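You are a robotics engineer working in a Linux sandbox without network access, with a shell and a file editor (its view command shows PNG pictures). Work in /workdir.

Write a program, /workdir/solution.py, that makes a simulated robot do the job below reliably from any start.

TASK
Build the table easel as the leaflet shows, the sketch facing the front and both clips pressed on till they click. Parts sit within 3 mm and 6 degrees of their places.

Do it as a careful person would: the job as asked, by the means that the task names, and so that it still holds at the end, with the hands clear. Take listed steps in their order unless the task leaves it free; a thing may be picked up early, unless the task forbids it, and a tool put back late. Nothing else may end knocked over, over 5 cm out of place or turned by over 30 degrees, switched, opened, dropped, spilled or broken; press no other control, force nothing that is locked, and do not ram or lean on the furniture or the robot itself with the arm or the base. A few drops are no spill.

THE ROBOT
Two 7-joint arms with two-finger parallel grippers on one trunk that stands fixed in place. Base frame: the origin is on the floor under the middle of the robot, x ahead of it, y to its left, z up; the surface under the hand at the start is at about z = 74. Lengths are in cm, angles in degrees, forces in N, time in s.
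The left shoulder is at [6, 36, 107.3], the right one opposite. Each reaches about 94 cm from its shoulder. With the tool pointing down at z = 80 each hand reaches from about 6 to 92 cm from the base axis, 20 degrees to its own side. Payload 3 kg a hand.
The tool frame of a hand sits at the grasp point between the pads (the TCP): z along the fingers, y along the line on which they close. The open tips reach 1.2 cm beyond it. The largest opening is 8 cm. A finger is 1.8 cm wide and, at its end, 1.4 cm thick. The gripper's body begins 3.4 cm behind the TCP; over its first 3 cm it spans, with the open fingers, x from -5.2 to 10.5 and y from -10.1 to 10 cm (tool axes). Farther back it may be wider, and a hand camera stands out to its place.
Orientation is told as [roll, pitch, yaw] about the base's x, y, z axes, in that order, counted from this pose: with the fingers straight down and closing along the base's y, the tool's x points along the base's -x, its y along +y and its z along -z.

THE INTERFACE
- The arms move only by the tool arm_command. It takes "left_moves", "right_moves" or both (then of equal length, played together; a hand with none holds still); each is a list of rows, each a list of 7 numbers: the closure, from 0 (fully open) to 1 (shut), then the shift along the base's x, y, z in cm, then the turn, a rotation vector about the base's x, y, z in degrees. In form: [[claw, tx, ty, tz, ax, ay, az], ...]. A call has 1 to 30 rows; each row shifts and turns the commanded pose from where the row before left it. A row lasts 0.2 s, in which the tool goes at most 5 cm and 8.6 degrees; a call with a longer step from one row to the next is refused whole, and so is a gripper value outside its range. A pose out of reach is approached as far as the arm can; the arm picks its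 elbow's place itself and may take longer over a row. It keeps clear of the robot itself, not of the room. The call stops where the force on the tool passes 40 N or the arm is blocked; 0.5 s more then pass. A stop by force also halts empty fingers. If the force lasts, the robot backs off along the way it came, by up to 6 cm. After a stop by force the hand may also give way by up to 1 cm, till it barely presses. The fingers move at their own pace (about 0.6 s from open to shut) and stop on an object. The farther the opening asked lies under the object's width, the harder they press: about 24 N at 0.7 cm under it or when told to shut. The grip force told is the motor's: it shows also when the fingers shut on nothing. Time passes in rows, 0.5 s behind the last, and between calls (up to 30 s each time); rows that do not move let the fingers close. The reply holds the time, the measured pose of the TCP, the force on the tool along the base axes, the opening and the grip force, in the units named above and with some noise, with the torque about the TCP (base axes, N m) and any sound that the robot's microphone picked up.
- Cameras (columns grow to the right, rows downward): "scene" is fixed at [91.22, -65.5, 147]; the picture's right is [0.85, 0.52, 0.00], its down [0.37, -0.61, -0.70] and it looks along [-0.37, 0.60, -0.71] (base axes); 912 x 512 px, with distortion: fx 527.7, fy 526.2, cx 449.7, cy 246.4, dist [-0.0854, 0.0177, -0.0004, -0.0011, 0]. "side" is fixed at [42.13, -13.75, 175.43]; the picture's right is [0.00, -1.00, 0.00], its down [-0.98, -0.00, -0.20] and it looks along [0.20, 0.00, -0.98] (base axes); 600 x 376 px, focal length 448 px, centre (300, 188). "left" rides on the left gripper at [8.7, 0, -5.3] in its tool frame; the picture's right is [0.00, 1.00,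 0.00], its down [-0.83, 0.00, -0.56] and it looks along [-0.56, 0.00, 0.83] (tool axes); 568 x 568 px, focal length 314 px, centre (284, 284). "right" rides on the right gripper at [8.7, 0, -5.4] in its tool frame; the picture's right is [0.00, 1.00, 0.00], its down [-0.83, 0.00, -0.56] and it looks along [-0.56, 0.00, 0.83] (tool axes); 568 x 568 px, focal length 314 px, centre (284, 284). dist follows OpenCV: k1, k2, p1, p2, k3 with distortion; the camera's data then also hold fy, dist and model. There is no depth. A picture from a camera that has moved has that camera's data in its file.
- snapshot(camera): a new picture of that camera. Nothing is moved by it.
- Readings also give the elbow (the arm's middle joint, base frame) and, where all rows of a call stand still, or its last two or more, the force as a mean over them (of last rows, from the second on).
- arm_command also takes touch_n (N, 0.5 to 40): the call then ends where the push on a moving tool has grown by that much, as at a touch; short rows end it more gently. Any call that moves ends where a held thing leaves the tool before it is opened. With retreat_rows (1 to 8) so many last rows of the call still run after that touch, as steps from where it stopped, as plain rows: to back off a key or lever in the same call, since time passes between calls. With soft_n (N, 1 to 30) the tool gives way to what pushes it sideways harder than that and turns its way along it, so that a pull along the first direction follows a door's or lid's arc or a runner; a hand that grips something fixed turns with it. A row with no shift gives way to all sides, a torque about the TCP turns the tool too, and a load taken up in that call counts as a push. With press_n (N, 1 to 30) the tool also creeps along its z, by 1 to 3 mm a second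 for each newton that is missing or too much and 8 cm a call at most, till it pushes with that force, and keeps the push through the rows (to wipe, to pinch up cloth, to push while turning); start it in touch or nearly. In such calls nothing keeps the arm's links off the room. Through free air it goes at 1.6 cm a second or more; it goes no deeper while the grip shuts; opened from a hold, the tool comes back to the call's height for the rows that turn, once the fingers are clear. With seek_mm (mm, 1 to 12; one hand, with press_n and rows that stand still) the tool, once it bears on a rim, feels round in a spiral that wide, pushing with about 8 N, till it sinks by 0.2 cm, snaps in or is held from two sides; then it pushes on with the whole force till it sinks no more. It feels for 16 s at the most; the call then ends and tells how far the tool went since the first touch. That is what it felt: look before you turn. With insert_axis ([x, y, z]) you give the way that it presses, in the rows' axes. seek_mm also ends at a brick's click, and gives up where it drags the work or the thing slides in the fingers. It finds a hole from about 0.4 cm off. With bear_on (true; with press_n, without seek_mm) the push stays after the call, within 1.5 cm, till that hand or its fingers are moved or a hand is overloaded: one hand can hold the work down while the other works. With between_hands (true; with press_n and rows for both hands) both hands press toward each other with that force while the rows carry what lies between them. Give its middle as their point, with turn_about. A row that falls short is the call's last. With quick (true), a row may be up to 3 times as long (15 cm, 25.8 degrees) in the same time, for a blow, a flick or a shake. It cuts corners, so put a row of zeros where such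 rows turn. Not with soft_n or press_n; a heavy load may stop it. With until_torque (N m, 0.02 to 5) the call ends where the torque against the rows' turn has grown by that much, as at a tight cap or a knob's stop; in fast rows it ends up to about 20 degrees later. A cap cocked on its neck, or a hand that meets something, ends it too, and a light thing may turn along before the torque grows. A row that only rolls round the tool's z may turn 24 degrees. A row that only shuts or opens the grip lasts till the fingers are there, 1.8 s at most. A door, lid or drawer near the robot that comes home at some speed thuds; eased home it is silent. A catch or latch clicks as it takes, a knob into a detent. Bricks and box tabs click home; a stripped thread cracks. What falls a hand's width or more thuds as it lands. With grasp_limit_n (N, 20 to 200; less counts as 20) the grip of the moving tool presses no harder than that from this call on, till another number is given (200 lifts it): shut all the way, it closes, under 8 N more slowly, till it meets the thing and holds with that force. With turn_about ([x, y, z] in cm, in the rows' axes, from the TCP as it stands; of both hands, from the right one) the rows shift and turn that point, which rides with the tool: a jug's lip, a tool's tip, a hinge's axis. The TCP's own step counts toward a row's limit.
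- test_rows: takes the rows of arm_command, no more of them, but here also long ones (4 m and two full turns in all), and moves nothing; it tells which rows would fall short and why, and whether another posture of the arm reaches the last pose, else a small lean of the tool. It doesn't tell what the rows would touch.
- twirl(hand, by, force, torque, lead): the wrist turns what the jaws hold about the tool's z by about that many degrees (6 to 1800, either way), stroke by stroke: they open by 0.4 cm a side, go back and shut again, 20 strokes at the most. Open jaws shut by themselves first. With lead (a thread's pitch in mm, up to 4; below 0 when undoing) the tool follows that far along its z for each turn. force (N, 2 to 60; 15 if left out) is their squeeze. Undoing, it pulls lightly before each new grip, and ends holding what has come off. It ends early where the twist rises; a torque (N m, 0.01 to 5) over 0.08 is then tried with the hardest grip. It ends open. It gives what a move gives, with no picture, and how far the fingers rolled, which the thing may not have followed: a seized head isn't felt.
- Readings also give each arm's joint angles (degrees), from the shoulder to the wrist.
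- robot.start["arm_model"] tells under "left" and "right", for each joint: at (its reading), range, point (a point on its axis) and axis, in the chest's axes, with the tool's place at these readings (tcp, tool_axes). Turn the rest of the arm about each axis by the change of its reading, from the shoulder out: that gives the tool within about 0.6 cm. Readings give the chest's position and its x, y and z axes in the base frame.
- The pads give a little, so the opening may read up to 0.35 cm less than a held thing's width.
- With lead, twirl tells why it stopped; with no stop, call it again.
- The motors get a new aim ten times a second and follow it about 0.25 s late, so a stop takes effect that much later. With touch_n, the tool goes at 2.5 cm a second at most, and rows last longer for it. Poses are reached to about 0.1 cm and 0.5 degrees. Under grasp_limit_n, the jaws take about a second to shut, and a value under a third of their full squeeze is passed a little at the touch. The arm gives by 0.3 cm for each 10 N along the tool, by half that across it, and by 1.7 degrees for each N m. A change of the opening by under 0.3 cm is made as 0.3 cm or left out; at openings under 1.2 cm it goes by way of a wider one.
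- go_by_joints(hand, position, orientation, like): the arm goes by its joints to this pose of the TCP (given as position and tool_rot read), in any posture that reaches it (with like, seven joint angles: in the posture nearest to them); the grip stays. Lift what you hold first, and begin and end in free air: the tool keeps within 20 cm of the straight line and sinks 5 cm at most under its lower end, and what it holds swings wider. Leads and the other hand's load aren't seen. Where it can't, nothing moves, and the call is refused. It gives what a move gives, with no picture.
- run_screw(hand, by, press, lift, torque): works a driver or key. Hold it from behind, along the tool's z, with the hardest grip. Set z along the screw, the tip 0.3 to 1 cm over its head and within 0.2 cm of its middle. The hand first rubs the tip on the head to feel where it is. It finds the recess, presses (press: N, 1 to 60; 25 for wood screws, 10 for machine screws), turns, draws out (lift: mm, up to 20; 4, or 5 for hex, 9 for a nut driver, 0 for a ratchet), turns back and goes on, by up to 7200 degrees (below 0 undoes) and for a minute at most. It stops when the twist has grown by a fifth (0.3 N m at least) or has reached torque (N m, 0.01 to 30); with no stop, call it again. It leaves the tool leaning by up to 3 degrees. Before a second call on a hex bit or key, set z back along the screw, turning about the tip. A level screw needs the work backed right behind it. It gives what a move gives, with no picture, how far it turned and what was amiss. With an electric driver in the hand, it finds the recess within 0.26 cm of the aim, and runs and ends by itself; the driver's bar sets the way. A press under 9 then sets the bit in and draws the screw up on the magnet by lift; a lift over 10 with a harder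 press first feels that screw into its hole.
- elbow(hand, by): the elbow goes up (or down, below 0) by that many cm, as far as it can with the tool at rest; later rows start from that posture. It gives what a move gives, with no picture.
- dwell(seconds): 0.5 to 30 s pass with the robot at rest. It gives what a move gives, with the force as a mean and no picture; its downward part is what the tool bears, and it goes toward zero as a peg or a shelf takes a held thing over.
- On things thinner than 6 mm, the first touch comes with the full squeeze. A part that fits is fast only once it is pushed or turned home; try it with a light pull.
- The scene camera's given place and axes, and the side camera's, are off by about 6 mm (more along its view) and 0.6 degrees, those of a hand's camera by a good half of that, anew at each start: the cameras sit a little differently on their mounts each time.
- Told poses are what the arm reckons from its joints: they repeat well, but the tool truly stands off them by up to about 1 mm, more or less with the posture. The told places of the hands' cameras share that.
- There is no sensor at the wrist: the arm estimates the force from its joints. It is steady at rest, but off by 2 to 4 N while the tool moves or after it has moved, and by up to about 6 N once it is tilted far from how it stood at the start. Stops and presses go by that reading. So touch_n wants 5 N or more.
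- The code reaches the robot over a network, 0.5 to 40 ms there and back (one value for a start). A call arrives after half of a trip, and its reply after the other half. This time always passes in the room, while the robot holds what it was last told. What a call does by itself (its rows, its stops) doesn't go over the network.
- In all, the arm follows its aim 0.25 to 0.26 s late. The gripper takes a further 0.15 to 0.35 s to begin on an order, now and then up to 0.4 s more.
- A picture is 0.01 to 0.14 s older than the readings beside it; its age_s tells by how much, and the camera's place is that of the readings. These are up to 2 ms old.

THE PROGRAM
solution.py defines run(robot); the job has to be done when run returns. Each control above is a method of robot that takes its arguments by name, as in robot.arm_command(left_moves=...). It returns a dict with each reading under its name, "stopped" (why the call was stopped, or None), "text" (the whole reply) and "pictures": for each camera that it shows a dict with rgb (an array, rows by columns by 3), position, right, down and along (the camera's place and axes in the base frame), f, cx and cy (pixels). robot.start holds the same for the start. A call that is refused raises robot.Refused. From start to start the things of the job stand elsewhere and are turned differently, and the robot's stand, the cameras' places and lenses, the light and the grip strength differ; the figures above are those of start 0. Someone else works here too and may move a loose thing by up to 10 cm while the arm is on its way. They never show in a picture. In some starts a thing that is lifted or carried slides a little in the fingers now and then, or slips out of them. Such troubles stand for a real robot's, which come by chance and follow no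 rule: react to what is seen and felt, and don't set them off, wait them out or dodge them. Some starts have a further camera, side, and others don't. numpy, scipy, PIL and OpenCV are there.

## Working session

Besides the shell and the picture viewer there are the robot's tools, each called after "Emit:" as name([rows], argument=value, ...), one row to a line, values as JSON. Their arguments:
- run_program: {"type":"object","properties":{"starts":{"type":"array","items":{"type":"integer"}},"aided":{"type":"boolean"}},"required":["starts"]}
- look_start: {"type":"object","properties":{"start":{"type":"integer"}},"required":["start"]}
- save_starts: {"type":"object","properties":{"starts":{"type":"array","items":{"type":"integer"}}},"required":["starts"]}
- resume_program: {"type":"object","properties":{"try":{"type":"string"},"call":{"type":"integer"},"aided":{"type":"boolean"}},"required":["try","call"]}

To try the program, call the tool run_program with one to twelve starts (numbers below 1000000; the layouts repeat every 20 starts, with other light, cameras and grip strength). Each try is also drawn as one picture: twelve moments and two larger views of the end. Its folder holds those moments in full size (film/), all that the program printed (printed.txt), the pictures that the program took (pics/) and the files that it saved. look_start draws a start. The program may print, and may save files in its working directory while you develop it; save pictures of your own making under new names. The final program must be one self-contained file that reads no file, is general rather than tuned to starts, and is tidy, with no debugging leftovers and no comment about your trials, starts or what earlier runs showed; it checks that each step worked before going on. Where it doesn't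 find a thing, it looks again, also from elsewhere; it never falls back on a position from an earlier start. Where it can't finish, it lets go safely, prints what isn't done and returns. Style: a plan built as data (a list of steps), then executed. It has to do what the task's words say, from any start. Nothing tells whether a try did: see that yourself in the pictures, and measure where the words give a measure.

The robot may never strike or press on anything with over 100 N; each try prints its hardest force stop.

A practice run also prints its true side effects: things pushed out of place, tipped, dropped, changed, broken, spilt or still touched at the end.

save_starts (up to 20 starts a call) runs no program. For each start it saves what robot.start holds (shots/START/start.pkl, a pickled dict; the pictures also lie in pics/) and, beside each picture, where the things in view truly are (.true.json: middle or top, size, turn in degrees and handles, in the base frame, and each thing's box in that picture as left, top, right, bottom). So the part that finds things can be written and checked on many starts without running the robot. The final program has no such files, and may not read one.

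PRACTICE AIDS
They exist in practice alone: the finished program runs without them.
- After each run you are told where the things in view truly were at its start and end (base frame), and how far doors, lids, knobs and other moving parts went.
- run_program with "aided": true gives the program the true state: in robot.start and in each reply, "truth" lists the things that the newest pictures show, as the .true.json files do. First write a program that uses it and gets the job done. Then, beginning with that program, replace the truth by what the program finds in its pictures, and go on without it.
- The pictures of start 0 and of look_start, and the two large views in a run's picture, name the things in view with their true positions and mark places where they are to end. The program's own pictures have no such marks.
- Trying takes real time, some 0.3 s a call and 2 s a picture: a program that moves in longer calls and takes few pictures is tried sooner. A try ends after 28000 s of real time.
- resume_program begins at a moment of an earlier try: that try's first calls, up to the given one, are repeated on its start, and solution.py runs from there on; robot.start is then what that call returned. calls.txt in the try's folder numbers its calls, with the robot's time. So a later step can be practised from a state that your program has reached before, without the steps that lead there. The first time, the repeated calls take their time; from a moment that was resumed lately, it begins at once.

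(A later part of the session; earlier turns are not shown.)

```bash
cd /workdir && cat src/f_arm.py src/g_room.py src/h_grips.py
```

```text
# ---------------------------------------------------------------------------- arms

WIDEST = 8.0
EASY_POSTURE = np.array([10.0, 10.0, 0.0, 115.0, 0.0, 55.0, -45.0])


class Trouble(Exception):
    """A step did not go as planned."""


def reading_pose(reading, name):
    axes = Rotation.from_euler("xyz", reading[name + "_tool_rot"], degrees=True).as_matrix()
    return pose(reading[name + "_position"], axes @ TOOL_DOWN)


def between(a, b, part):
    """The pose that lies this part of the way from a to b."""
    spin = Rotation.from_matrix(b[:3, :3] @ a[:3, :3].T).as_rotvec()
    return pose(a[:3, 3] + part * (b[:3, 3] - a[:3, 3]), Rotation.from_rotvec(part * spin).as_matrix() @ a[:3, :3])


def divided(path, cm, degrees):
    """The path after its first pose, in steps no longer than these."""
    steps = []
    for a, b in zip(path, path[1:]):
        far, angle = difference(a, b)
        count = int(max(far / cm, angle / degrees)) + 1
        steps += [between(a, b, (i + 1) / count) for i in range(count)]
    return steps


class Chain:
    """The joints of one arm. Works on many postures at once."""

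    def __init__(self, model, chest):
        self.at = np.array(model["at"])
        self.low, self.high = np.array(model["range"]).T
        self.points = apply(chest, model["point"])
        self.axes = unit(np.array(model["axis"]) @ chest[:3, :3].T)
        self.tool = chest @ pose(model["tcp"], Rotation.from_matrix(np.transpose(model["tool_axes"])).as_matrix())

    def forward(self, postures):
        """Tool poses, and a point and the axis of every joint."""
        angles = np.radians(postures - self.at)
        frame = np.tile(np.eye(4), (len(angles), 1, 1))
        points, axes = [], []
        for angle, point, axis in zip(angles.T, self.points, self.axes):
            points.append(frame[:, :3, :3] @ point + frame[:, :3, 3])
            axes.append(frame[:, :3, :3] @ axis)
            joint = np.tile(np.eye(4), (len(angles), 1, 1))
            joint[:, :3, :3] = Rotation.from_rotvec(angle[:, None] * axis).as_matrix()
            joint[:, :3, 3] = point - joint[:, :3, :3] @ point
            frame = frame @ joint
        return frame @ self.tool, np.stack(points, 1), np.stack(axes, 1)

    def solve(self, targets, seeds=None, margin=7.0):
        """Postures with the elbow up for these tool poses, and which of them are reached."""
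        targets = np.asarray(targets)
        low, high = self.low + margin, self.high - margin
        low[3] = 38.0
        postures = self.guess(targets) if seeds is None else np.array(seeds, float)
        for step in range(40):
            postures = np.clip(postures, low, high)
            tools, points, axes = self.forward(postures)
            spin = Rotation.from_matrix(targets[:, :3, :3] @ tools[:, :3, :3].transpose(0, 2, 1)).as_rotvec()
            miss = np.c_[targets[:, :3, 3] - tools[:, :3, 3], 25 * spin]
            size = np.linalg.norm(miss, axis=1)
            if size.max() < 0.02 and step > 3:
                break
            slopes = np.concatenate([np.cross(axes, tools[:, None, :3, 3] - points), 25 * axes], axis=2)
            drift = np.radians(EASY_POSTURE - postures) * (0, 0, 0.2, 0, 0, 0, 0) * (step < 25)
            wanted = miss * np.minimum(1, 15 / (size + 1e-9))[:, None] - np.einsum("nj,njk->nk", drift, slopes)
            normal = slopes.transpose(0, 2, 1) @ slopes + 3 * np.eye(6)
            postures = postures + np.degrees(drift + (slopes @ np.linalg.solve(normal, wanted[:, :, None]))[:, :, 0])
        return postures, size < 0.15

    def guess(self, targets):
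        """The easy posture, swung toward each target and with the hand rolled to suit it."""
        postures = np.tile(EASY_POSTURE, (len(targets), 1))
        way = targets[:, :3, 3] - 20 * targets[:, :3, 2] - self.points[0]
        postures[:, 0] = np.degrees(np.arctan2(way[:, 1], way[:, 0])) * np.sign(self.axes[0, 2])
        tools, _, axes = self.forward(postures)
        spin = Rotation.from_matrix(targets[:, :3, :3] @ tools[:, :3, :3].transpose(0, 2, 1)).as_quat()
        roll = 2 * np.degrees(np.arctan2((spin[:, :3] * axes[:, 6]).sum(1), spin[:, 3]))
        postures[:, 6] += (roll + 180) % 360 - 180
        return postures


class Hand:
    """One arm with its gripper and camera."""

    def __init__(self, robot, name, readings):
        self.robot, self.name, self.readings = robot, name, readings
        chest = pose(readings["chest position"], np.transpose(readings["chest axes"]))
        self.chain = Chain(readings["arm_model"][name], chest)
        self.outward = np.sign(self.chain.points[0, 1])
        picture = robot.snapshot(camera=name)["pictures"][name]
        self.told_mount = inverse(self.tool) @ camera_pose(picture)
        self.mount = self.told_mount.copy()
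        self.closure = max(0.0, 1 - self.gap / WIDEST)
        self.aim = self.tool
        self.table_shade = None

    @property
    def tool(self):
        return reading_pose(self.readings, self.name)

    @property
    def gap(self):
        return self.readings[self.name + "_finger_gap"]

    @property
    def posture(self):
        return np.array(self.readings[self.name + "_joint angles"])

    @property
    def force(self):
        return np.array(self.readings[self.name + "_wrist_force"])

    def call(self, control, **arguments):
        reply = getattr(self.robot, control)(**arguments)
        self.readings.update(reply)
        if sounds(reply):
            note("heard", sounds(reply), [k for k in reply if not k.startswith(("left", "right", "chest"))])
        return reply

    def rows(self, path):
        rows = []
        for a, b in zip([self.aim] + path, path):
            spin = Rotation.from_matrix(b[:3, :3] @ a[:3, :3].T).as_rotvec(degrees=True)
            rows.append([float(v) for v in (self.closure, *(b[:3, 3] - a[:3, 3]), *spin)])
        return rows

    def move(self, *waypoints, pace=4.5, settle=0, **options):
        """Goes through these tool poses; tells whether a touch, if one was to be felt for, ended the move."""
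        rows = self.rows(divided([self.aim, *waypoints], pace, 8.0) + [waypoints[-1]] * settle)
        for first in range(0, len(rows), 30):
            reply = self.call("arm_command", **{self.name + "_moves": rows[first:first + 30]}, **options)
            if reply["stopped"]:
                break
        far, angle = difference(waypoints[-1], self.tool)
        self.aim = between(waypoints[-1], self.tool, 1 if reply["stopped"] or far > 0.4 or angle > 1.5 else 0.25)
        if reply["stopped"] and ("touch_n" not in options or "left the tool" in reply["stopped"]):
            raise Trouble(reply["stopped"])
        return bool(reply["stopped"])

    def stay(self, rows=1, **options):
        reply = self.call("arm_command", **{self.name + "_moves": [[float(self.closure)] + [0.0] * 6] * rows}, **options)
        if options or reply["stopped"]:
            self.aim = self.tool
        return reply

    def open_to(self, gap):
        self.closure = float(np.clip(1 - gap / WIDEST, 0, 1))
        return self.stay()

    def look(self):
        return View(self.robot.snapshot(camera=self.name)["pictures"][self.name], self, self.gap)

    def tool_for_camera(self, position, pitch, yaw):
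        """The tool pose with the camera at this place; at pitch 34 it looks straight down."""
        axes = turn(Z, yaw) @ turn(Y, pitch) @ TOOL_DOWN
        return pose(np.asarray(position, float) - axes @ self.mount[:3, 3], axes)


# ---------------------------------------------------------------------------- keeping clear

GRIPPER = Solid([
    taper((-3.2, 3.2), (-10.3, 10.3), (-11, -3.4), top_x=(-2.1, 2.1)),
    block((-5.3, -2), (-1.6, 1.6), (-8.3, -4.5)),
    block((7.3, 11.2), (-1.4, 1.4), (-8.4, -4.4)),
    taper((2, 5), (-0.6, 0.6), (-10.2, -6.6), top_x=(7, 9)),
    block((-4.5, 4.5), (-4.5, 4.5), (-22, -11)),
    block((-3.2, 3.2), (-8.6, 8.6), (-16, -11))])
GRIPPER_POINTS = GRIPPER.outline(1.0)
BALL = 6.5
ROOMY = 1.5


@functools.cache
def fingers(gap):
    return Solid(finger_blocks(gap))


def arm_balls(chain, posture):
    """The middles of balls that cover the wrist and the forearm."""
    (tool,), (points,), (axes,) = chain.forward(posture[None])
    wrist, forearm = points[4], unit(points[3] - points[4])
    spots = [wrist + along * forearm + across * axes[5] for along in (0, 9) for across in (-5, 0, 5)]
    return np.array(spots + [wrist + 18 * forearm, wrist + 27 * forearm, points[3], apply(tool, -20 * Z)])


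def arm_points(chain, posture, tool, gap):
    """Points over a whole arm, for the other one to keep clear of."""
    ball = BALL * unit(Solid([block((-1, 1), (-1, 1), (-1, 1))]).skin(0.5)[0])
    return np.vstack([apply(tool, GRIPPER_POINTS), apply(tool, fingers(round(gap, 1)).corners),
                      *(middle + ball for middle in arm_balls(chain, posture))])


class Room:
    """What a hand and its load must keep clear of: the table, the wall and a cloud of points."""

    def __init__(self, points, wall):
        self.points, self.wall = points, wall

    def plus(self, *clouds):
        return Room(np.vstack([self.points, *clouds]), self.wall)

    def clearance(self, solid, frame):
        """The distance of a solid at this pose from everything, as far as it is under 3 cm."""
        corners = apply(frame, solid.corners)
        near = self.points
        for axis, low, high in zip((2, 1, 0), corners.min(0)[::-1] - 3, corners.max(0)[::-1] + 3):
            near = near[(near[:, axis] > low) & (near[:, axis] < high)]
        return min(corners[:, 2].min() - TABLE, self.wall - 1.5 - corners[:, 0].max(),
                   solid.distance(apply(inverse(frame), near)).min() if len(near) else 3, 3)

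    def arm_clearance(self, chain, posture):
        balls = arm_balls(chain, posture)
        near = self.points[self.points[:, 2] > balls[:, 2].min() - BALL - 3]
        nearest = cdist(balls, near).min() if len(near) else np.inf
        return min(nearest, balls[:, 2].min() - TABLE, self.wall - balls[:, 0].max()) - BALL

    def spare(self, tool, gap, load=None):
        """The clearances of the gripper's body, the fingers and the load: a solid and its pose in the tool."""
        return np.array([self.clearance(GRIPPER, tool), self.clearance(fingers(round(gap, 1)), tool),
                         self.clearance(load[0], tool @ load[1]) if load else 3])

    def way_out(self, tool, legs, gap, load=None):
        """Follows legs, each a direction and a length, and goes on along the last until there is room.

        Gives the cost of the way's narrowness and the poses at its bends and its end.
        """
        tightest, path = np.full(3, np.inf), []
        for direction, length in legs:
            last = len(path) == len(legs) - 1
            for far in np.arange(0, 24, 1.5) if last else np.arange(0, length, 1.5):
                spare = self.spare(shifted(tool, far * direction), gap, load)
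                tightest = np.minimum(tightest, spare)
                if (tightest < (0.3, 0.12, -0.2)).any():
                    return np.inf, None
                if last and far >= length and spare.min() >= ROOMY:
                    cost = np.maximum((ROOMY, 0.45, -1) - tightest, 0) ** 2 @ (0.6, 6, 0)
                    return cost, path + [shifted(tool, far * direction)]
            tool = shifted(tool, length * direction)
            path.append(tool)
        return np.inf, None

    def route(self, hand, goal, gap, load=None):
        """Tool poses along the lowest way to a goal that keeps clear, or None."""
        chain, start = hand.chain, hand.tool
        (last,), (reached,) = chain.solve([goal])
        if not reached:
            return None
        at_ends = [self.spare(end, gap, load) - 0.4 for end in (start, goal)]
        heights = (0, *np.arange(min(start[2, 3], goal[2, 3]) + 4, 130, 4))
        for margin, height in itertools.product((2.5, 1.0), heights):
            raised = [shifted(end, Z * max(height - end[2, 3], 0)) for end in (start, goal)]
            corners = [hand.posture, *chain.solve(raised, [hand.posture, last])[0], last]
            postures = np.vstack([np.linspace(a, b, int(np.abs(b - a).max() / 2) + 2)[1:]
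                                  for a, b in zip(corners, corners[1:])])
            tools = chain.forward(postures)[0]
            needed = np.minimum(margin, np.minimum(*(
                spare + 0.1 * np.linalg.norm(tools[:, :3, 3] - end[:3, 3], axis=1)[:, None]
                for spare, end in zip(at_ends, (start, goal)))))
            if all((self.spare(tool, gap, load) >= least).all() and self.arm_clearance(chain, posture) > 0
                   for tool, posture, least in zip(tools, postures, needed)):
                return thinned([start, *tools[:-1], goal])
        return None


def thinned(path):
    """As few of a path's poses as leave each step within one row."""
    kept = [path[0]]
    for here, after in zip(path[1:], path[2:]):
        far, angle = difference(kept[-1], after)
        if far > 4.2 or angle > 7.8:
            kept.append(here)
    return kept[1:] + [path[-1]]


# ---------------------------------------------------------------------------- choosing a grip

# The tool's pose in the part's frame once it is held, and while the fingers close on it.
Grip = namedtuple("Grip", "tool closing width cost")

# Where each part can be pinched: the point between the pads, the line on which they close, the width, a cost.
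PINCHES = {
    SIDE: [((0, 0.7, 12.3), X, 0.9, 0)],
    RAIL: [((x, 0, z), Y, 0.9, 0.3 * abs(x) + cost) for x in (0, -0.6, 0.6, -3, 3, -7.5, 7.5)
           for z, cost in ((1.8, 0), (2.6, 0.4))]
    + [((x, y, 1.4), Z, 2.8, 1 + 0.1 * abs(x)) for x in (0, -4.3, 4.3, -7.3, 7.3) for y in (-0.95, 0.95)],
    LEDGE: [((x, 0, z), Y, 2.9, 0.1 * abs(x) + z - 1.5) for x in (0, -4, 4, -8.3, 8.3, -8.8, 8.8) for z in (1.5, 1.8)],
    BOARD: [((x, 0, 14.1), Y, 0.6, 0.2 * abs(x)) for x in (0, -2.5, 2.5, -8.3, 8.3)],
    CLIP: [((x, 0, 2.0), Y, 1.3, 3 * abs(x)) for x in (0, -0.4, 0.4)]
    + [((0, y, 2.0), X, 3.0, 2) for y in (-1.0, 1.0)],
    CUP: [(x * np.cross(across, Z) + z * Z, across, 3.6, 0.3 * abs(x) + cost) for across in (X, Y)
          for x in (0, -1.1, 1.1) for z, cost in ((4.6, 0), (5.3, 0.3), (6.0, 0.8))]
    + [(y * across + 5.2 * Z, across, 0.25, 2) for across in (X, Y) for y in (-1.675, 1.675)],
}
# A light bar that stands close to something may be taken askew: it tips into line with the pads.
SKEWS = {RAIL: (0, -15, 15), LEDGE: (0, -12, 12)}


@functools.cache
def grips(kind):
    """All grips on a part: each pinch from every direction, with the camera to either side."""
    found = []
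    for (point, across, width, cost), skew in itertools.product(PINCHES[kind], SKEWS.get(kind, (0,))):
        for way, degrees in itertools.product((across, -across), np.arange(0, 360, 7.5)):
            along = turn(across, degrees) @ (Y if across is Z else -Z)
            axes = np.c_[np.cross(way, along), way, along]
            if not skew or (across is Y and along[2] < -0.8):
                found.append(Grip(pose(point, axes), pose(point, turn(X, skew) @ axes), width, cost + abs(skew) / 5))
    return found


def lean(tool):
    return np.degrees(np.arccos(np.clip(-tool[..., 2, 2], -1, 1)))


def strain(hand, tools, most_lean=62):
    """Postures for these tool poses and what each costs; out of reach costs without end."""
    tools = np.asarray(tools)
    postures, costs = np.zeros((len(tools), 7)), np.full(len(tools), np.inf)
    upright = lean(tools) < most_lean
    if upright.any():
        found, reached = hand.chain.solve(tools[upright])
        room = np.minimum(found - hand.chain.low, hand.chain.high - found).min(1)
        cost = (lean(tools[upright]) / 35) ** 2 + (np.maximum(25 - room, 0) / 12) ** 2
        cost += (np.maximum(60 - found[:, 3], 0) / 15) ** 2 + (np.maximum(np.abs(found[:, 4]) - 40, 0) / 50) ** 2
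        cost += np.maximum(-hand.outward * tools[upright, 1, 3], 0) / 25
        postures[upright], costs[upright] = found, np.where(reached, cost, np.inf)
    return postures, costs


def cheapest(options, extra_cost, count=1, limit=14.0):
    """The best of some (cost, option) pairs, with a further cost that is worked out only where it can matter."""
    best = []
    for cost, option in sorted(options, key=lambda entry: entry[0]):
        if cost >= limit:
            break
        cost += extra_cost(option)
        if cost < limit:
            best = sorted(best + [(cost, option)], key=lambda entry: entry[0])[:count]
            limit = best[-1][0] if len(best) == count else limit
    return best


class Site:
    """A pose from which a part is taken or to which it is put, with the ways to it for a hand.

    The part comes out of it along `out`, and is free once it has gone as far as `depth`.
    """

    def __init__(self, kind, frame, room, out=Z, depth=1.5, taking=False):
        self.kind, self.frame, self.room, self.out, self.depth, self.taking = kind, frame, room, out, depth, taking
        self.known = {}

    def tool(self, grip):
        return self.frame @ (grip.closing if self.taking else grip.tool)

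    def gap(self, grip):
        return grip.width + (1.6 if self.taking else 1.0)

    def strains(self, hand, some):
        return strain(hand, np.reshape([self.tool(grip) for grip in some], (-1, 4, 4)))[1]

    def within_reach(self, hand):
        """The grips that this hand can have here, as far as its joints go, and their costs."""
        some = grips(self.kind)
        costs = self.strains(hand, some) + [grip.cost for grip in some]
        return [grip for grip, cost in zip(some, costs) if cost < np.inf], costs[costs < np.inf]

    def remembered(self, topic, grip, work_out):
        key = topic, self.tool(grip).tobytes()
            self.known[key] = work_out(self.tool(grip))

    def empty_way(self, grip):
        """The cost and the poses of the open hand's way out, which is also its way in."""
        return self.remembered("empty", grip, lambda tool: self.room.plus(
            apply(self.frame, self.kind.outline)).way_out(tool, [(-tool[:3, 2], 6)], self.gap(grip)))

    def loaded_way(self, grip):
        """The same for the hand with the part in it."""
        load, free = (self.kind.solid, inverse(grip.tool)), (self.out, self.depth + 0.4)
        return self.remembered("loaded", grip, lambda tool: min(
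            (self.room.way_out(tool, [free, (way, 1.5)], grip.width, load) for way in (self.out, -tool[:3, 2])),
            key=lambda found: found[0]))

    def cost(self, hand, grip, loaded=True):
        """What the narrowness here costs with this grip; without end if the hand or its arm has no room."""
        cost, path = self.empty_way(grip)
        if path and loaded:
            more, lifting = self.loaded_way(grip)
            cost, path = cost + more, lifting and path + lifting

        def arm_follows(tool):
            postures, reached = hand.chain.solve([tool, *path])
            return (reached.all() and np.ptp(postures, axis=0).max() < 90
                    and min(self.room.arm_clearance(hand.chain, posture) for posture in postures) > 1)
        return cost if path and self.remembered(hand.name, grip, arm_follows) else np.inf


class InHand:
    """Takes the place of the site that a part comes from, when a hand holds it already."""

    def __init__(self, thing, room):
        self.kind, self.room, self.hand = thing.kind, room, thing.hand
        self.grips = [thing.grip._replace(tool=inverse(thing.frame))]
        far, angle = difference(thing.grip.tool, self.grips[0].tool)
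        self.grips += [thing.grip] * int(far < 0.4 and angle < 2)

    def within_reach(self, hand):
        some = self.grips if hand is self.hand else []
        return some, 3.0 * np.arange(len(some))

    def cost(self, hand, grip):
        return 0.0


# ---------------------------------------------------------------------------- planning a move

# A hand with this grip brings the part to a site. There the other hand may take it over, with the onward grip.
Move = namedtuple("Move", "hand grip site onward", defaults=[None])

# Balls that cover a gripper, as middle and radius, and places at which the two hands can meet.
GRIPPER_BALLS = np.array([(0, y, -7, 4.0) for y in (-7.5, -4, 0, 4, 7.5)] + [(0, y, -1.5, 1.8) for y in (-2, 2)]
                         + [(0, 0, z, 6.5) for z in (-15, -22)] + [(9.2, 0, -6.4, 3.0), (-3.5, 0, -6.4, 2.8)])
HANDS_APART = 2.0
MEETING_PLACES = list(itertools.product((44, 52, 60), (-12, 0, 12), (92, 99, 106)))


def shortlist(hands, site, count):
    """The cheapest hands and grips for one site alone."""
    options = [(cost, (hand, grip)) for hand in hands for grip, cost in zip(*site.within_reach(hand))]
    return cheapest(options, lambda option: site.cost(*option), count)


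def direct(hands, source, targets):
    """The cheapest move that brings a part straight to one of the targets."""
    options = []
    for hand in hands:
        some, costs = source.within_reach(hand)
        options += [(cost, Move(hand, grip, target)) for target in targets
                    for grip, cost in zip(some, costs + target.strains(hand, some))]

    def narrowness(move):
        if move.site.empty_way(move.grip)[0] == np.inf:
            return np.inf
        return source.cost(move.hand, move.grip) + move.site.cost(move.hand, move.grip)
    return cheapest(options, narrowness)


def by_way_of(hands, source, targets, spots):
    """The cheapest move to a spot on the table from which another grip leads to one of the targets."""
    firsts = shortlist(hands, source, 25)
    seconds = [entry for target in targets for entry in shortlist(hands, target, 5)]
    if not (firsts and seconds and spots):
        return []
    ups = [Site(spot.kind, spot.frame, spot.room, depth=spot.depth, taking=True) for spot in spots]
    putting, taking = (np.array([cost + strain(hand, [site.tool(grip) for site in sites])[1]
                                 for cost, (hand, grip) in holds]) for holds, sites in ((firsts, spots), (seconds, ups)))
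    least = putting.min(0) + taking.min(0)
    moves = {}

    def narrowness(i):
        down = cheapest(zip(putting[:, i], (hold for _, hold in firsts)), lambda hold: spots[i].cost(*hold))
        up = down and cheapest(zip(taking[:, i], (hold for _, hold in seconds)), lambda hold: ups[i].cost(*hold))
        moves[i] = down and Move(*down[0][1], spots[i])
        return down[0][0] + up[0][0] - least[i] if up else np.inf
    return [(cost, moves[i]) for cost, i in cheapest(zip(least, range(len(spots))), narrowness, limit=24)]


def from_hand_to_hand(hands, source, targets):
    """The cheapest move to the other hand, which takes the part with a grip that leads to one of the targets."""
    options = []
    for (giver, taker), target in itertools.product((hands, hands[::-1]), targets):
        (givings, here), (takings, there) = source.within_reach(giver), target.within_reach(taker)
        if givings and takings:
            theirs = np.array([apply(grip.tool, GRIPPER_BALLS[:, :3]) for grip in takings])
            radii = GRIPPER_BALLS[:, 3]
            for giving, cost in zip(givings, here):
                gaps = cdist(theirs.reshape(-1, 3), apply(giving.tool, GRIPPER_BALLS[:, :3])) - radii
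                gaps = (gaps.min(1).reshape(len(takings), -1) - radii).min(1)
                costs = cost + there + np.maximum(6 - gaps, 0) ** 2 / 4
                options += [(costs[i], (giver, giving, taker, takings[i], target))
                            for i in np.flatnonzero((gaps > HANDS_APART) & (costs < 16))]

    def narrowness(option):
        giver, giving, taker, taking, target = option
        return np.inf if source.cost(giver, giving) == np.inf else source.cost(giver, giving) + target.cost(taker, taking)
    found = []
    for cost, (giver, giving, taker, taking, _) in cheapest(options, narrowness, count=10, limit=20):
        found += [(cost + more, Move(giver, giving, site, taking))
                  for more, site in meeting(source, giver, giving, taker, taking)]
    return sorted(found, key=lambda entry: entry[0])[:1]


def meeting(source, giver, giving, taker, taking):
    """The best site in the air for a handover: both tools lean alike, each to the side of its own arm."""
    up = -unit(giving.tool[:3, 2] + taking.tool[:3, 2])
    across = apply(giving.tool, -20 * Z) - apply(taking.tool, -20 * Z)
    across = unit(across - up * (across @ up)) * giver.outward
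    middle = (giving.tool[:3, 3] + taking.tool[:3, 3]) / 2
    frames = [pose(place, turn(Z, yaw) @ [np.cross(across, up), across, up]) @ pose(-middle)
              for place in MEETING_PLACES for yaw in range(-60, 61, 15)]
    (givers, here), (takers, there) = (strain(hand, [frame @ grip.tool for frame in frames], most_lean=75)
                                       for hand, grip in ((giver, giving), (taker, taking)))

    def narrowness(i):
        cost = Site(source.kind, frames[i], source.room, depth=0).cost(giver, giving)
        for hand, grip, other, theirs, posture in ((taker, taking, giver, giving, givers[i]),
                                                   (giver, giving, taker, taking, takers[i])):
            room = source.room.plus(arm_points(other.chain, posture, frames[i] @ theirs.tool, theirs.width + 1.0))
            cost += Site(source.kind, frames[i], room, taking=hand is taker).cost(hand, grip, loaded=False)
        return cost
    costs = here + there + [(frame[2, 3] - TABLE) / 20 for frame in frames]
    return [(cost, Site(source.kind, frames[i], source.room, depth=0))
            for cost, i in cheapest(zip(costs, range(len(frames))), narrowness, limit=20)]
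```

```bash
cd /workdir && cat src/i_bench.py
```

```text
# ---------------------------------------------------------------------------- the bench

KIT = {BASE: 1, RACK: 1, HOLDER: 1, SIDE: 2, BOARD: 1, CLIP: 2, LEDGE: 1, RAIL: 2, CUP: 1}
# Camera places for the left hand, with pitch and yaw; the right hand's are their mirror images.
LOOKOUTS = [((40, 26, 119), 24, 0), ((60, 24, 119), 24, 0), ((56, 32, 115), 12, -85), ((54, 14, 115), 15, 65)]
MORE_LOOKOUTS = [((34, 18, 116), 34, -35), ((70, 17, 118), 8, 0), ((48, 42, 117), 22, -45)]
CONFIRMED, CERTAIN = 0.5, 0.62
SEATED = 0.5
ABOUT_TURN = pose(axes=turn(Z, 180))


class Bench:
    """The table, what is known of the things on it, and the two hands that look at them."""

    def __init__(self, robot):
        readings = dict(robot.start)
        self.hands = [Hand(robot, name, readings) for name in ("left", "right")]
        self.things, self.seated = [], {}
        self.backdrop, self.wall, self.bare = np.zeros((0, 3)), np.inf, np.zeros((0, 2))

    def all_of(self, kind):
        return [thing for thing in self.things if thing.kind is kind]

    @property
    def base(self):
        if not self.all_of(BASE):
            raise Trouble("the base is not to be seen")
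        return self.all_of(BASE)[0]

    def other(self, hand):
        return self.hands[hand is self.hands[0]]

    def held(self, hand):
        return next((thing for thing in self.things if thing.hand is hand), None)

    # ---- moving about

    def room(self, *without):
        clouds = [apply(t.pose, t.kind.outline) for t in self.things if t not in without]
        return Room(np.vstack([self.backdrop, *clouds]), self.wall)

    def with_arm(self, room, hand):
        return room.plus(arm_points(hand.chain, hand.posture, hand.tool, hand.gap))

    def travel(self, hand, goal):
        thing = self.held(hand)
        room = self.with_arm(self.room(thing), self.other(hand))
        gap = hand.gap if thing else max(hand.gap, WIDEST * (1 - hand.closure))
        route = room.route(hand, goal, gap, thing and (thing.kind.solid, thing.frame))
        if route is None:
            raise Trouble(f"there is no clear way for the {hand.name} hand")
        hand.move(*route, settle=1)
        if difference(hand.tool, goal)[0] > 1:
            raise Trouble(f"the {hand.name} hand fell short")

    def park(self, hand):
        goal = pose((38, 43 * hand.outward, 112), TOOL_DOWN)
        if difference(hand.tool, goal)[0] > 3:
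            self.travel(hand, goal)

    # ---- looking

    def survey(self):
        """Looks the table over from above, adjusts the cameras and finds everything."""
        for hand in self.hands:
            hand.move(shifted(hand.tool, Z * (113 - hand.tool[2, 3])))
        views = self.look_round(LOOKOUTS)
        for hand in self.hands:
            hand.table_shade = table_shade([view for view in views if view.hand is hand])
        hints = self.take_stock(views, self.hands)
        self.backdrop, self.wall, self.bare = Chart(views, self.things).backdrop()
        self.search(views, hints, self.hands)
        unknowns = {thing: at_rest(thing, 0.15, 1) for thing in self.things}
        unknowns.update({hand: mount_error(hand, 0.2, 0.2) for hand in self.hands})
        unknowns.update({view: Unknown(np.eye(4), 0.04, 0.05) for view in views})
        Fit(views, unknowns, self.things).refine(((6, 2.5), (4, 1.5), (4, 1.2))).commit()
        self.sort_out()

    def review(self, place=None):
        """Looks the table over again, closely at one place, and brings what is known of it up to date."""
        views = self.look_at(place) if place is not None else []
        for hand in self.hands:
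            self.park(hand)
        views += self.look_round(LOOKOUTS)
        if self.all_of(BASE) and not self.measure_easel(views, roughly=True):
            self.forget(self.base, *self.seated.values())
        standing = [thing for thing in self.things if thing.hand is None]
        support = Fit(views, {thing: at_rest(thing, 0.05, 0.5) for thing in standing}, self.things).refine().support()
        note("review", *((t.kind.name, support[t]) for t in support))
        self.forget(*(thing for thing, (share, count) in support.items() if share < 0.6 and count > 20))
        self.search(views, self.take_stock(views))
        self.sort_out()
        if not any(map(self.held, self.hands)):
            self.bare = Chart(views, self.things).backdrop()[2]

    def forget(self, *things):
        self.things = [thing for thing in self.things if thing not in things]
        self.seated = {name: thing for name, thing in self.seated.items() if thing not in things}

    def sort_out(self):
        """Works out which parts are in their seats."""
        self.seated = {}
        for step in PLAN if self.all_of(BASE) else ():
            for thing in self.all_of(step.kind):
                if (thing.hand is None and apart(step.kind, thing.pose, self.base.pose @ step.seat) < 1.2
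                        and apart(step.kind, thing.pose, self.seat(step)) < SEATED):
                    self.seated[step.name] = thing

    def look_round(self, lookouts):
        views, free = [], [hand for hand in self.hands if not self.held(hand)]
        for (x, y, z), pitch, yaw in lookouts:
            for hand in free:
                hand.move(hand.tool_for_camera((x, y * hand.outward, z), pitch, yaw * hand.outward))
            views += [hand.look() for hand in free]
        return views

    def look_at(self, place):
        """Close pictures of one place, from as many sides as a free hand can get to."""
        views = []
        for hand in sorted(self.hands, key=lambda hand: -hand.outward * place[1]):
            if not self.held(hand) and len(views) < 2:
                self.park(self.other(hand))
                for pitch, yaw in ((30, 0), (5, -70), (0, 0), (5, 70)):
                    along = (turn(Z, yaw) @ turn(Y, pitch) @ TOOL_DOWN @ hand.mount[:3, :3])[:, 2]
                    camera = (*place[:2], TABLE + 2) - 36 * along
                    with contextlib.suppress(Trouble):
                        self.travel(hand, hand.tool_for_camera(camera, pitch, yaw))
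                        views.append(hand.look())
                self.park(hand)
        return views

    def missing(self):
        return [kind for kind, count in KIT.items() for _ in range(count - len(self.all_of(kind)))]

    def search(self, views, hints, hands=()):
        """Takes more pictures while something is missing: from elsewhere, and of what looked most like it."""
        for close in (True, False, True):
            if self.missing() and (hints or not close):
                for hand in self.hands:
                    self.park(hand)
                views += sum(map(self.look_at, hints[:2]), []) if close else self.look_round(MORE_LOOKOUTS)
                hints = self.take_stock(views, hands)

    def take_stock(self, views, hands=()):
        """Looks in these pictures for all that is missing; gives the places where something is in doubt."""
        hints = []
        for kind in self.missing():
            load = [(rider, seat) for rider, seat in STORED.get(kind, ()) if rider is not RAIL and not self.seated]
            adjusted, best = hands if kind is BASE else (), (0.0, None)
            for guesses, askew in self.guesses(kind, views):
                best = max(best, recognise(kind, guesses, views, self.things, load, adjusted, askew),
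                           key=lambda found: found[0])
                note("seeking", kind.name, len(guesses), askew, best[0])
                if best[0] > CERTAIN or (best[0] > CONFIRMED and kind not in PINCHES):
                    break
            if best[0] > CONFIRMED:
                self.things.append(best[1].commit().things[0])
                note("found", kind.name, best[0], self.things[-1].middle(), self.things[-1].pose[2, :3])
            elif best[1]:
                hints.append(best[1].things[0].middle())
        return hints

    def guesses(self, kind, views):
        """Lists of poses to try, the likeliest first: the part's usual places, the table, and on top of things."""
        seats = [stand.pose @ seat for stand in self.things for stored, seat in STORED.get(stand.kind, ())
                 if stored is kind]
        seats += [seat @ ABOUT_TURN for seat in seats if len(kind.twins) == 1]
        seats += [self.base.pose @ step.seat for step in PLAN if step.kind is kind and self.all_of(BASE)]
        yield [seat for seat in seats if not crowded(Thing(kind, seat), self.all_of(kind), 0.3)], False
        chart, ways = Chart(views, self.things), resting(kind)
        yield chart.guesses(kind, ways[:1], [TABLE], 8) + chart.guesses(kind, ways[1:] * (kind in PINCHES), [TABLE], 6), False
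        if kind in PINCHES:
            yield chart.guesses(kind, ways, [TABLE + 1.1, TABLE + 2.0], 8), True

    def relocate(self, thing, view):
        """Corrects a part's pose from a close picture; tells whether it is still there."""
        unknowns = {thing: at_rest(thing, 0.5, 3)}
        fit = Fit([view], unknowns, self.things).search(pixels_for(1.5, thing, [view])).refine()
        quality = fit.quality(thing)
        note("relocate", thing.kind.name, quality, fit.support()[thing], fit.twists()[:3], np.degrees(fit.twists()[3:]))
        if quality > CONFIRMED:
            fit.commit()
        return quality > CONFIRMED

    def refit(self, thing, views, slight, large):
        """Adjusts a part's pose slightly, or by much if that explains the pictures clearly better.

        Gives the share of its edges that the pictures then confirm.
        """
        near = Fit(views, {thing: slight}, self.things).refine()
        wide = Fit(views, {thing: large}, self.things).search(36).refine()
        (before, count), (after, _) = near.support()[thing], wide.support()[thing]
        note("refit", thing.kind.name, before, after, count, wide.twists()[:3], np.degrees(wide.twists()[3:]))
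        (wide if after > before + 0.05 + 2 / (count + 1) else near).commit()
        return max(before, after)

    def measure_easel(self, views, roughly=False):
        """Corrects the poses of the base and the parts on it; tells whether it is still there."""
        base, riders = self.base, dict.fromkeys(self.seated.values(), self.base)
        if roughly:
            Fit(views, {base: at_rest(base, 0.5, 1.6)}, self.things, riders).search(20).commit()
        unknowns = {base: at_rest(base, 0.12, 0.4), **{part: at_rest(part, 0.02, 0.2) for part in riders}}
        fit = Fit(views, unknowns, self.things, riders).refine(((8, 3), (4, 1.5), (4, 1.2)))
        support = fit.support()
        note("measure", *((t.kind.name, support[t]) for t in support))
        fit.commit()
        shares, counts = np.transpose(list(support.values()))
        return shares @ counts > CONFIRMED * counts.sum()

    def seat(self, step):
        """Where a part has to go: its place in the plan, moved as the parts that bear it are."""
        seat = self.base.pose @ step.seat
        points, nominal, actual = apply(seat, step.kind.outline), [], []
        for place, bearer in [(self.base.pose, self.base)] + [(self.base.pose @ done.seat, part) for done, part in
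                                                            ((s, self.seated[s.name]) for s in PLAN if s.name in self.seated)]:
            if bearer is not self.seated.get(step.name):
                twin = min(bearer.kind.twins, key=lambda twin: difference(bearer.pose @ twin, place)[1])
                near = points[bearer.kind.solid.distance(apply(inverse(place), points)) < 0.3]
                nominal.append(near)
                actual.append(apply(bearer.pose @ twin @ inverse(place), near))
        nominal, actual = np.vstack(nominal), np.vstack(actual)
        spin = Rotation.align_vectors(actual - actual.mean(0), nominal - nominal.mean(0))[0].as_matrix()
        return pose(actual.mean(0), spin) @ pose(-nominal.mean(0)) @ seat

    def spots(self, thing):
        """Sites on the bare table at which a part could be set down upright."""
        room, bare = self.room(thing), cKDTree(self.bare)
        tall = cKDTree(room.points[room.points[:, 2] > TABLE + 3, :2])
        middles = sorted(self.bare[::23], key=lambda at: 0.15 * np.linalg.norm(at - (55, 0)) - min(tall.query(at)[0], 18))
        chosen, spots = [], []
        for middle in middles:
            if len(spots) < 200 and all(np.linalg.norm(middle - other) > 6 for other in chosen):
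                frames = [pose((*middle, TABLE), turn(Z, yaw)) @ resting(thing.kind)[0]
                          for yaw in range(0, 360 // len(thing.kind.twins), 22)]
                rim = block(*zip(thing.kind.solid.low - 1.5, thing.kind.solid.high + 1.5))
                frames = [frame for frame in frames
                          if bare.query(apply(frame, np.vstack([rim, thing.kind.skin[::9]]))[:, :2])[0].max() < CELL
                          and room.clearance(thing.kind.solid, shifted(frame, Z)) > 0.99]
                chosen += [middle] * bool(frames)
                spots += frames
        return [Site(thing.kind, spot, room, depth=0.5) for spot in spots]
```

```bash
cd /workdir && cat src/j_work.py src/k_plan.py; cat dev/stub.sh dev/build.sh dev/devrun.py 2>/dev/null || cat devrun.py
```

```text
# ---------------------------------------------------------------------------- handling the parts

# Offsets tried in turn when a part bears on a rim, along the pads and across them. Each row starts from above.
NUDGES = [
    [(0, 0), (0, -0.06), (0, 0.06)],
    [(0.08, 0), (-0.08, 0), (0.08, -0.07), (-0.08, -0.07)],
    [(0, -0.03), (0.08, 0.07), (-0.08, 0.07), (0, -0.12)],
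    [(0.16, 0), (-0.16, 0), (0, 0.12)],
    [(0, 0), (0.24, 0), (-0.24, 0)],
]


class Builder(Bench):
    """Carries out the steps of the plan."""

    def __init__(self, robot):
        super().__init__(robot)
        self.in_work = None

    def advance(self, step):
        """Makes the next move of a step: brings its part to the seat, to the other hand or to the table."""
        self.in_work = None
        thing, source, move = self.choose(step)
        self.in_work = thing
        note("way", step.name, move.hand.name, move.grip.tool[:3, 3], move.grip.width, lean(move.site.tool(move.grip)),
             move.site.frame[:3, 3], move.onward and move.onward.tool[:3, 3])
        self.park(self.other(move.hand))
        if thing.hand is None:
            self.take(move.hand, thing, move.grip, source)
        if move.onward:
            self.hand_over(thing, move.site, move.onward)
        elif move.site.depth == step.depth:
            self.put_in(thing, move.site, step)
        else:
            self.set_down(thing, move.site)

    def choose(self, step):
        """The part to use for a step, where it comes from, and its next move."""
        held = [thing for thing in self.things if thing.hand]
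        parts = held or [thing for thing in self.all_of(step.kind) if thing not in self.seated.values()]
        if not parts:
            raise Trouble(f"the {step.kind.name} is not to be seen")
        cases, out = [], self.base.pose[:3, :3] @ step.out
        for thing in parts:
            room = self.room(thing)
            source = InHand(thing, room) if held else Site(thing.kind, thing.pose, room, taking=True)
            seats = [Site(step.kind, self.seat(step) @ twin, room, out, step.depth) for twin in step.kind.twins]
            cases.append((thing, source, seats if thing.kind is step.kind else self.spots(thing)))
        for planner in (lambda thing, source, seats: direct(self.hands, source, seats),
                        lambda thing, source, seats: by_way_of(self.hands, source, seats, self.spots(thing)),
                        lambda thing, source, seats: from_hand_to_hand(self.hands, source, seats)):
            found = [(cost, thing, source, move) for thing, source, seats in cases
                     for cost, move in planner(thing, source, seats)]
            if found:
                return min(found, key=lambda entry: entry[0])[1:]
        raise Trouble(f"no grip leads from where the {step.kind.name} is to its seat")

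    def recover(self):
        """Gets the hands free after a trouble and finds out how things stand."""
        place = None if self.in_work is None else self.in_work.middle()
        for hand in self.hands:
            hand.stay(2)
            if self.held(hand) and not self.holds(hand):
                self.held(hand).pass_to(None)
                hand.move(shifted(hand.tool, 4 * Z), pace=1, touch_n=15)
        if self.in_work and self.in_work.hand is None:
            self.forget(self.in_work)
        self.review(None if self.in_work and self.in_work.hand else place)

    # ---- taking and letting go

    def holds(self, hand):
        return abs(hand.gap - self.held(hand).grip.width) < min(0.45, 0.7 * self.held(hand).grip.width)

    def check_hold(self, hand):
        if not self.holds(hand):
            raise Trouble("the part has slipped out")

    def grasp(self, hand, thing, grip, site):
        """Comes up to a part, measuring it on the way, and closes the fingers on it."""
        approach = inverse(site.tool(grip)) @ site.empty_way(grip)[1][-1]
        hand.closure = 1 - site.gap(grip) / WIDEST
        self.travel(hand, site.tool(grip) @ approach)
        if not self.relocate(thing, hand.look()) or apart(thing.kind, thing.pose, site.frame) > 0.6:
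            raise Trouble("the part is not where it was")
        goal = thing.pose @ grip.closing
        hand.move(goal @ approach, goal @ pose((0, 0, -3.5)), pace=3)
        if not hand.move(goal, pace=0.5, touch_n=8, settle=1) and self.relocate(thing, hand.look()):
            hand.move(thing.pose @ grip.closing, settle=1)
            hand.open_to(0)
            note("gripped", hand.gap, hand.readings[hand.name + "_grip_force"], hand.force)
            if abs(hand.gap - grip.width) < 0.3:
                thing.frame, thing.hand, thing.grip = inverse(grip.tool), hand, grip
                return
            hand.open_to(site.gap(grip))
        hand.move(goal @ approach, pace=1.5)
        raise Trouble("the fingers did not get round the part")

    def take(self, hand, thing, grip, site):
        self.grasp(hand, thing, grip, site)
        shift = hand.tool[:3, 3] - site.tool(grip)[:3, 3]
        lifts = [pose(tool[:3, 3] + shift, hand.tool[:3, :3]) for tool in site.loaded_way(grip)[1]]
        hand.move(lifts[0], pace=0.6)
        hand.move(*lifts[1:], pace=3)

    def measure_hold(self, thing, views):
        self.check_hold(thing.hand)
        return self.refit(thing, views, in_fingers(0.02, 0.2), in_fingers(0.5, 5))

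    def let_go(self, hand, grip, site):
        back = inverse(site.tool(grip)) @ site.empty_way(grip)[1][-1]
        start = hand.aim
        hand.open_to(site.gap(grip))
        hand.move(start @ pose((0, 0, -2.5)), pace=0.8)
        hand.move(start @ back, pace=3, settle=1)

    def set_down(self, thing, site):
        hand, grip = thing.hand, thing.grip
        self.travel(hand, site.loaded_way(grip)[1][-1])
        self.measure_hold(thing, [hand.look()])
        goal = site.frame @ inverse(thing.frame)
        hand.move(shifted(goal, 1.2 * Z), pace=2)
        hand.move(shifted(goal, -0.2 * Z), pace=0.15, touch_n=6, settle=1)
        thing.hand, thing.frame = None, site.frame
        self.let_go(hand, grip, site)
        if not self.relocate(thing, hand.look()):
            raise Trouble("the part did not stay where it was set down")

    def hand_over(self, thing, site, onward):
        giver, taker, grip = thing.hand, self.other(thing.hand), thing.grip
        self.travel(giver, site.tool(grip))
        self.measure_hold(thing, [giver.look()])
        thing.pass_to(None)
        try:
            meeting = Site(thing.kind, thing.pose, self.with_arm(site.room, giver), taking=True)
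            if meeting.cost(taker, onward, loaded=False) == np.inf:
                raise Trouble("the hands have no room to meet")
            self.grasp(taker, thing, onward, meeting)
        except Trouble:
            thing.pass_to(giver)
            raise
        self.let_go(giver, grip, Site(thing.kind, site.frame, site.room))
        self.park(giver)

    # ---- putting in

    def put_in(self, thing, site, step):
        hand = thing.hand
        twin = min(step.kind.twins, key=lambda twin: difference(self.seat(step) @ twin, site.frame)[1])
        for nudges in NUDGES:
            grip, site = self.line_up(thing, site, step, twin)
            if self.feed(thing, grip, step, twin, nudges):
                break
            hand.move(*site.loaded_way(grip)[1], pace=0.6, touch_n=20)
        else:
            raise Trouble("the part does not go in")
        if step.kind is SIDE:
            self.push_aside(hand)
        thing.pass_to(None)
        self.let_go(hand, grip, site)
        self.check_seat(thing, step, twin, hand.look())

    def miss(self, thing, step):
        twin = min(step.kind.twins, key=lambda twin: difference(self.seat(step) @ twin, thing.pose)[1])
        return to_twist(inverse(self.seat(step)) @ thing.pose @ inverse(twin)) * (1, 1, 1, 57.3, 57.3, 57.3)

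    def line_up(self, thing, site, step, twin):
        """Brings a part over its seat and measures both; gives the grip as it is now and the site."""
        hand = thing.hand
        grip, site = self.room_at_seat(thing, step, twin, site.out)
        hover = site.loaded_way(grip)[1][-1]
        self.travel(hand, shifted(hover, 4 * Z + 2 * hover[:3, 1]))
        views = [hand.look()]
        hand.move(hover, pace=2.5, settle=1)
        views.append(hand.look())
        self.measure_hold(thing, views)
        if not self.measure_easel(views, roughly=True):
            raise Trouble("the easel is not where it was")
        grip, site = self.room_at_seat(thing, step, twin, site.out)
        hand.move(*reversed(site.loaded_way(grip)[1]), pace=1.5, settle=1)
        return grip, site

    def room_at_seat(self, thing, step, twin, out):
        site = Site(step.kind, self.seat(step) @ twin, self.room(thing), out, step.depth)
        for grip in InHand(thing, site.room).grips:
            if site.cost(thing.hand, grip) < np.inf:
                return grip, site
        raise Trouble("there is no room for the hand at the seat")

    def feed(self, thing, grip, step, twin, nudges):
        """Lowers a part into its seat, lifting and shifting it a little whenever it bears on a rim."""
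        hand, out = thing.hand, self.base.pose[:3, :3] @ step.out

        def tool_at(height):
            axes = (seat @ grip.tool)[:3, :3]
            aside = nudge @ self.base.pose[:3, :2].T
            return pose(seat[:3, 3] + height * out + aside - axes @ thing.frame[:3, 3], axes)

        def height():
            return (thing.pose[:3, 3] - seat[:3, 3]) @ out

        for nudge in np.array(nudges):
            self.check_hold(hand)
            self.measure_easel([hand.look()])
            seat = self.seat(step) @ step.entry @ twin
            hand.move(tool_at(height()), pace=0.5, touch_n=15)
            note("miss", self.miss(thing, step), hand.force)
            touched = hand.move(tool_at(-0.25), pace=0.12, touch_n=7, settle=1)
            note("down", touched, self.miss(thing, step), hand.force)
            if step.kind is CLIP and height() < 1.2:
                touched = hand.move(tool_at(-0.9), pace=0.1, touch_n=30, settle=1)
                note("pressed", touched, self.miss(thing, step), hand.force)
            self.refit(thing, [hand.look()], in_fingers(0.005, 0.1), in_fingers(0.01, 4))
            note("now", self.miss(thing, step))
            if height() < 0.25 and apart(step.kind, thing.pose, seat) < 0.55:
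                return True
            if difference(thing.frame, inverse(grip.tool))[1] > 2:
                break
            hand.move(shifted(hand.aim, 0.25 * out), pace=0.5, touch_n=15, settle=1)
        return False

    def push_aside(self, hand):
        """Sets a side against the right wall of its slot, so that the two stand just as far apart as the notches."""
        start, right = hand.aim, self.base.pose[:3, 0]
        hand.move(shifted(start, 0.25 * Z), shifted(start, 0.25 * Z + 0.2 * right), pace=0.15, settle=1)
        note("aside", hand.force)
        hand.move(shifted(start, 0.12 * right), pace=0.15, touch_n=7, settle=1)

    def check_seat(self, thing, step, twin, view):
        """Makes sure that a part has stayed in its seat after the fingers have left it."""
        thing.frame = self.seat(step) @ twin
        self.measure_easel([view])
        support = self.refit(thing, [view], at_rest(thing, 0.08, 0.5), loose(thing, 0.3, 2))
        note("released", self.miss(thing, step))
        if support < 0.6 or apart(step.kind, thing.pose, self.seat(step)) > SEATED:
            raise Trouble("the part is not in its seat")
        thing.frame = self.seat(step) @ twin
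        Fit([view], {thing: at_rest(thing, 0.08, 0.5)}, self.things).refine().commit()
        self.seated[step.name] = thing


# ---------------------------------------------------------------------------- the plan

# A part's seat in the base's frame, the way in which it comes out of it, how deep it sits in it,
# and how it is held off its seat while it goes in.
Step = namedtuple("Step", "name kind seat out depth entry", defaults=[np.eye(4)])

LEAN = turn(X, -18.6)
BOARD_SEAT = pose((-2.5, -2.66, 5.4), LEAN) @ pose((0, -0.3, 0))
PLAN = [
    Step("left side", SIDE, pose((-8.5, 0, 0.8)), Z, 1.2),
    Step("right side", SIDE, pose((3.5, 0, 0.8)), Z, 1.2),
    Step("low rail", RAIL, pose((-2.5, 4.8, 2.6)), Z, 2.8),
    Step("top rail", RAIL, pose((-2.5, 2.2, 13.0)), Z, 2.8),
    Step("ledge", LEDGE, pose((-2.5, -3.95, 3.8)), Z, 1.3),
    Step("board", BOARD, BOARD_SEAT, Z, 0.9, pose((0, -0.04, 0), turn(X, 0.7))),
    Step("left clip", CLIP, BOARD_SEAT @ pose((-5.5, 0, 13.6)), LEAN @ Z, 1.9),
    Step("right clip", CLIP, BOARD_SEAT @ pose((5.5, 0, 13.6)), LEAN @ Z, 1.9),
    Step("cup", CUP, pose((9.2, 3.0, 0.8)), Z, 1.2),
]
MOST_MOVES = 7


def sounds(reply):
    return [l for l in reply["text"].split("\n") if not l.startswith(("left", "right", "chest", "t:", "stopped in row"))]


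def note(*a):
    pass


def run(robot):
    builder, moves = Builder(robot), Counter()
    builder.survey()
    while step := next((step for step in PLAN if step.name not in builder.seated), None):
        moves[step.name] += 1
        if moves[step.name] > MOST_MOVES:
            break
        try:
            builder.advance(step)
        except Trouble as trouble:
            note("TROUBLE", trouble)
            builder.recover()
    for hand in builder.hands:
        builder.park(hand)
#!/bin/bash
# usage: stub.sh [state file]
/workdir/dev/build.sh
if [ -z "$1" ]; then S=None; else S="'/workdir/$1'"; fi
echo "import sys; sys.path.insert(0,'/workdir/dev')
import devrun
def run(robot): devrun.run(robot,state=$S)" > /workdir/solution.py
#!/bin/bash
cat /workdir/src/[a-z]_*.py > /workdir/dev/easel.py
import sys,time,traceback,pickle,glob; sys.path.insert(0,'/workdir/dev')
import easel, numpy as np
from spy import Spy
def fmt(a):
    if isinstance(a,np.ndarray): return '['+' '.join(fmt(x) for x in a)+']'
    if isinstance(a,(float,np.floating)):
        s=f'{a:.2f}'.rstrip('0').rstrip('.'); return '0' if s in('-0','') else s
    if isinstance(a,(tuple,list)): return '('+' '.join(fmt(x) for x in a)+')'
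    return str(a)
KINDS={k.name:k for k in easel.KIT}
class P(pickle.Pickler):
    def persistent_id(s,o):
        if isinstance(o,easel.Kind): return o.name
        if isinstance(o,Spy): return 'robot'
        if isinstance(o,easel.View): return 'none'
class U(pickle.Unpickler):
    def persistent_load(s,p): return s.robot if p=='robot' else None if p=='none' else KINDS[p]
def load_state(path,robot=None):
    u=U(open(path,'rb')); u.robot=robot; return u.load()
def run(robot,f=None,state=None):
    robot=Spy(robot); log=open('log.txt','w'); t0=time.time()
    def note(*a):
        log.write(f'{robot.n} {robot.last["t"]:.0f}s '+' '.join(fmt(x) for x in a)+'\n'); log.flush()
    easel.note=note
    do=easel.Builder.advance
    def logged(self,step,*a):
        self.hands[0].readings.pop('pictures',None)
        note('====',step.name); P(open(f'state_{robot.n}.pkl','wb')).dump((robot.n,self)); robot.builder=self
        return do(self,step,*a)
    easel.Builder.advance=logged
    if state:
        robot.n,b=load_state(state,robot)
        robot.last.update(b.hands[0].readings)
        for t in b.things: t.frame=easel.rigid(t.frame)
        def init(self,r): self.__dict__.update(b.__dict__)
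        easel.Builder.__init__=init
        survey=easel.Builder.survey; first=[1]
        easel.Builder.survey=lambda self,*a:(first.pop() if first else survey(self,*a))
    try: (f or easel.run)(robot)
    except Exception: note(traceback.format_exc()); print(traceback.format_exc()[-300:])
    finally:
        note('real',time.time()-t0); robot.save()
```

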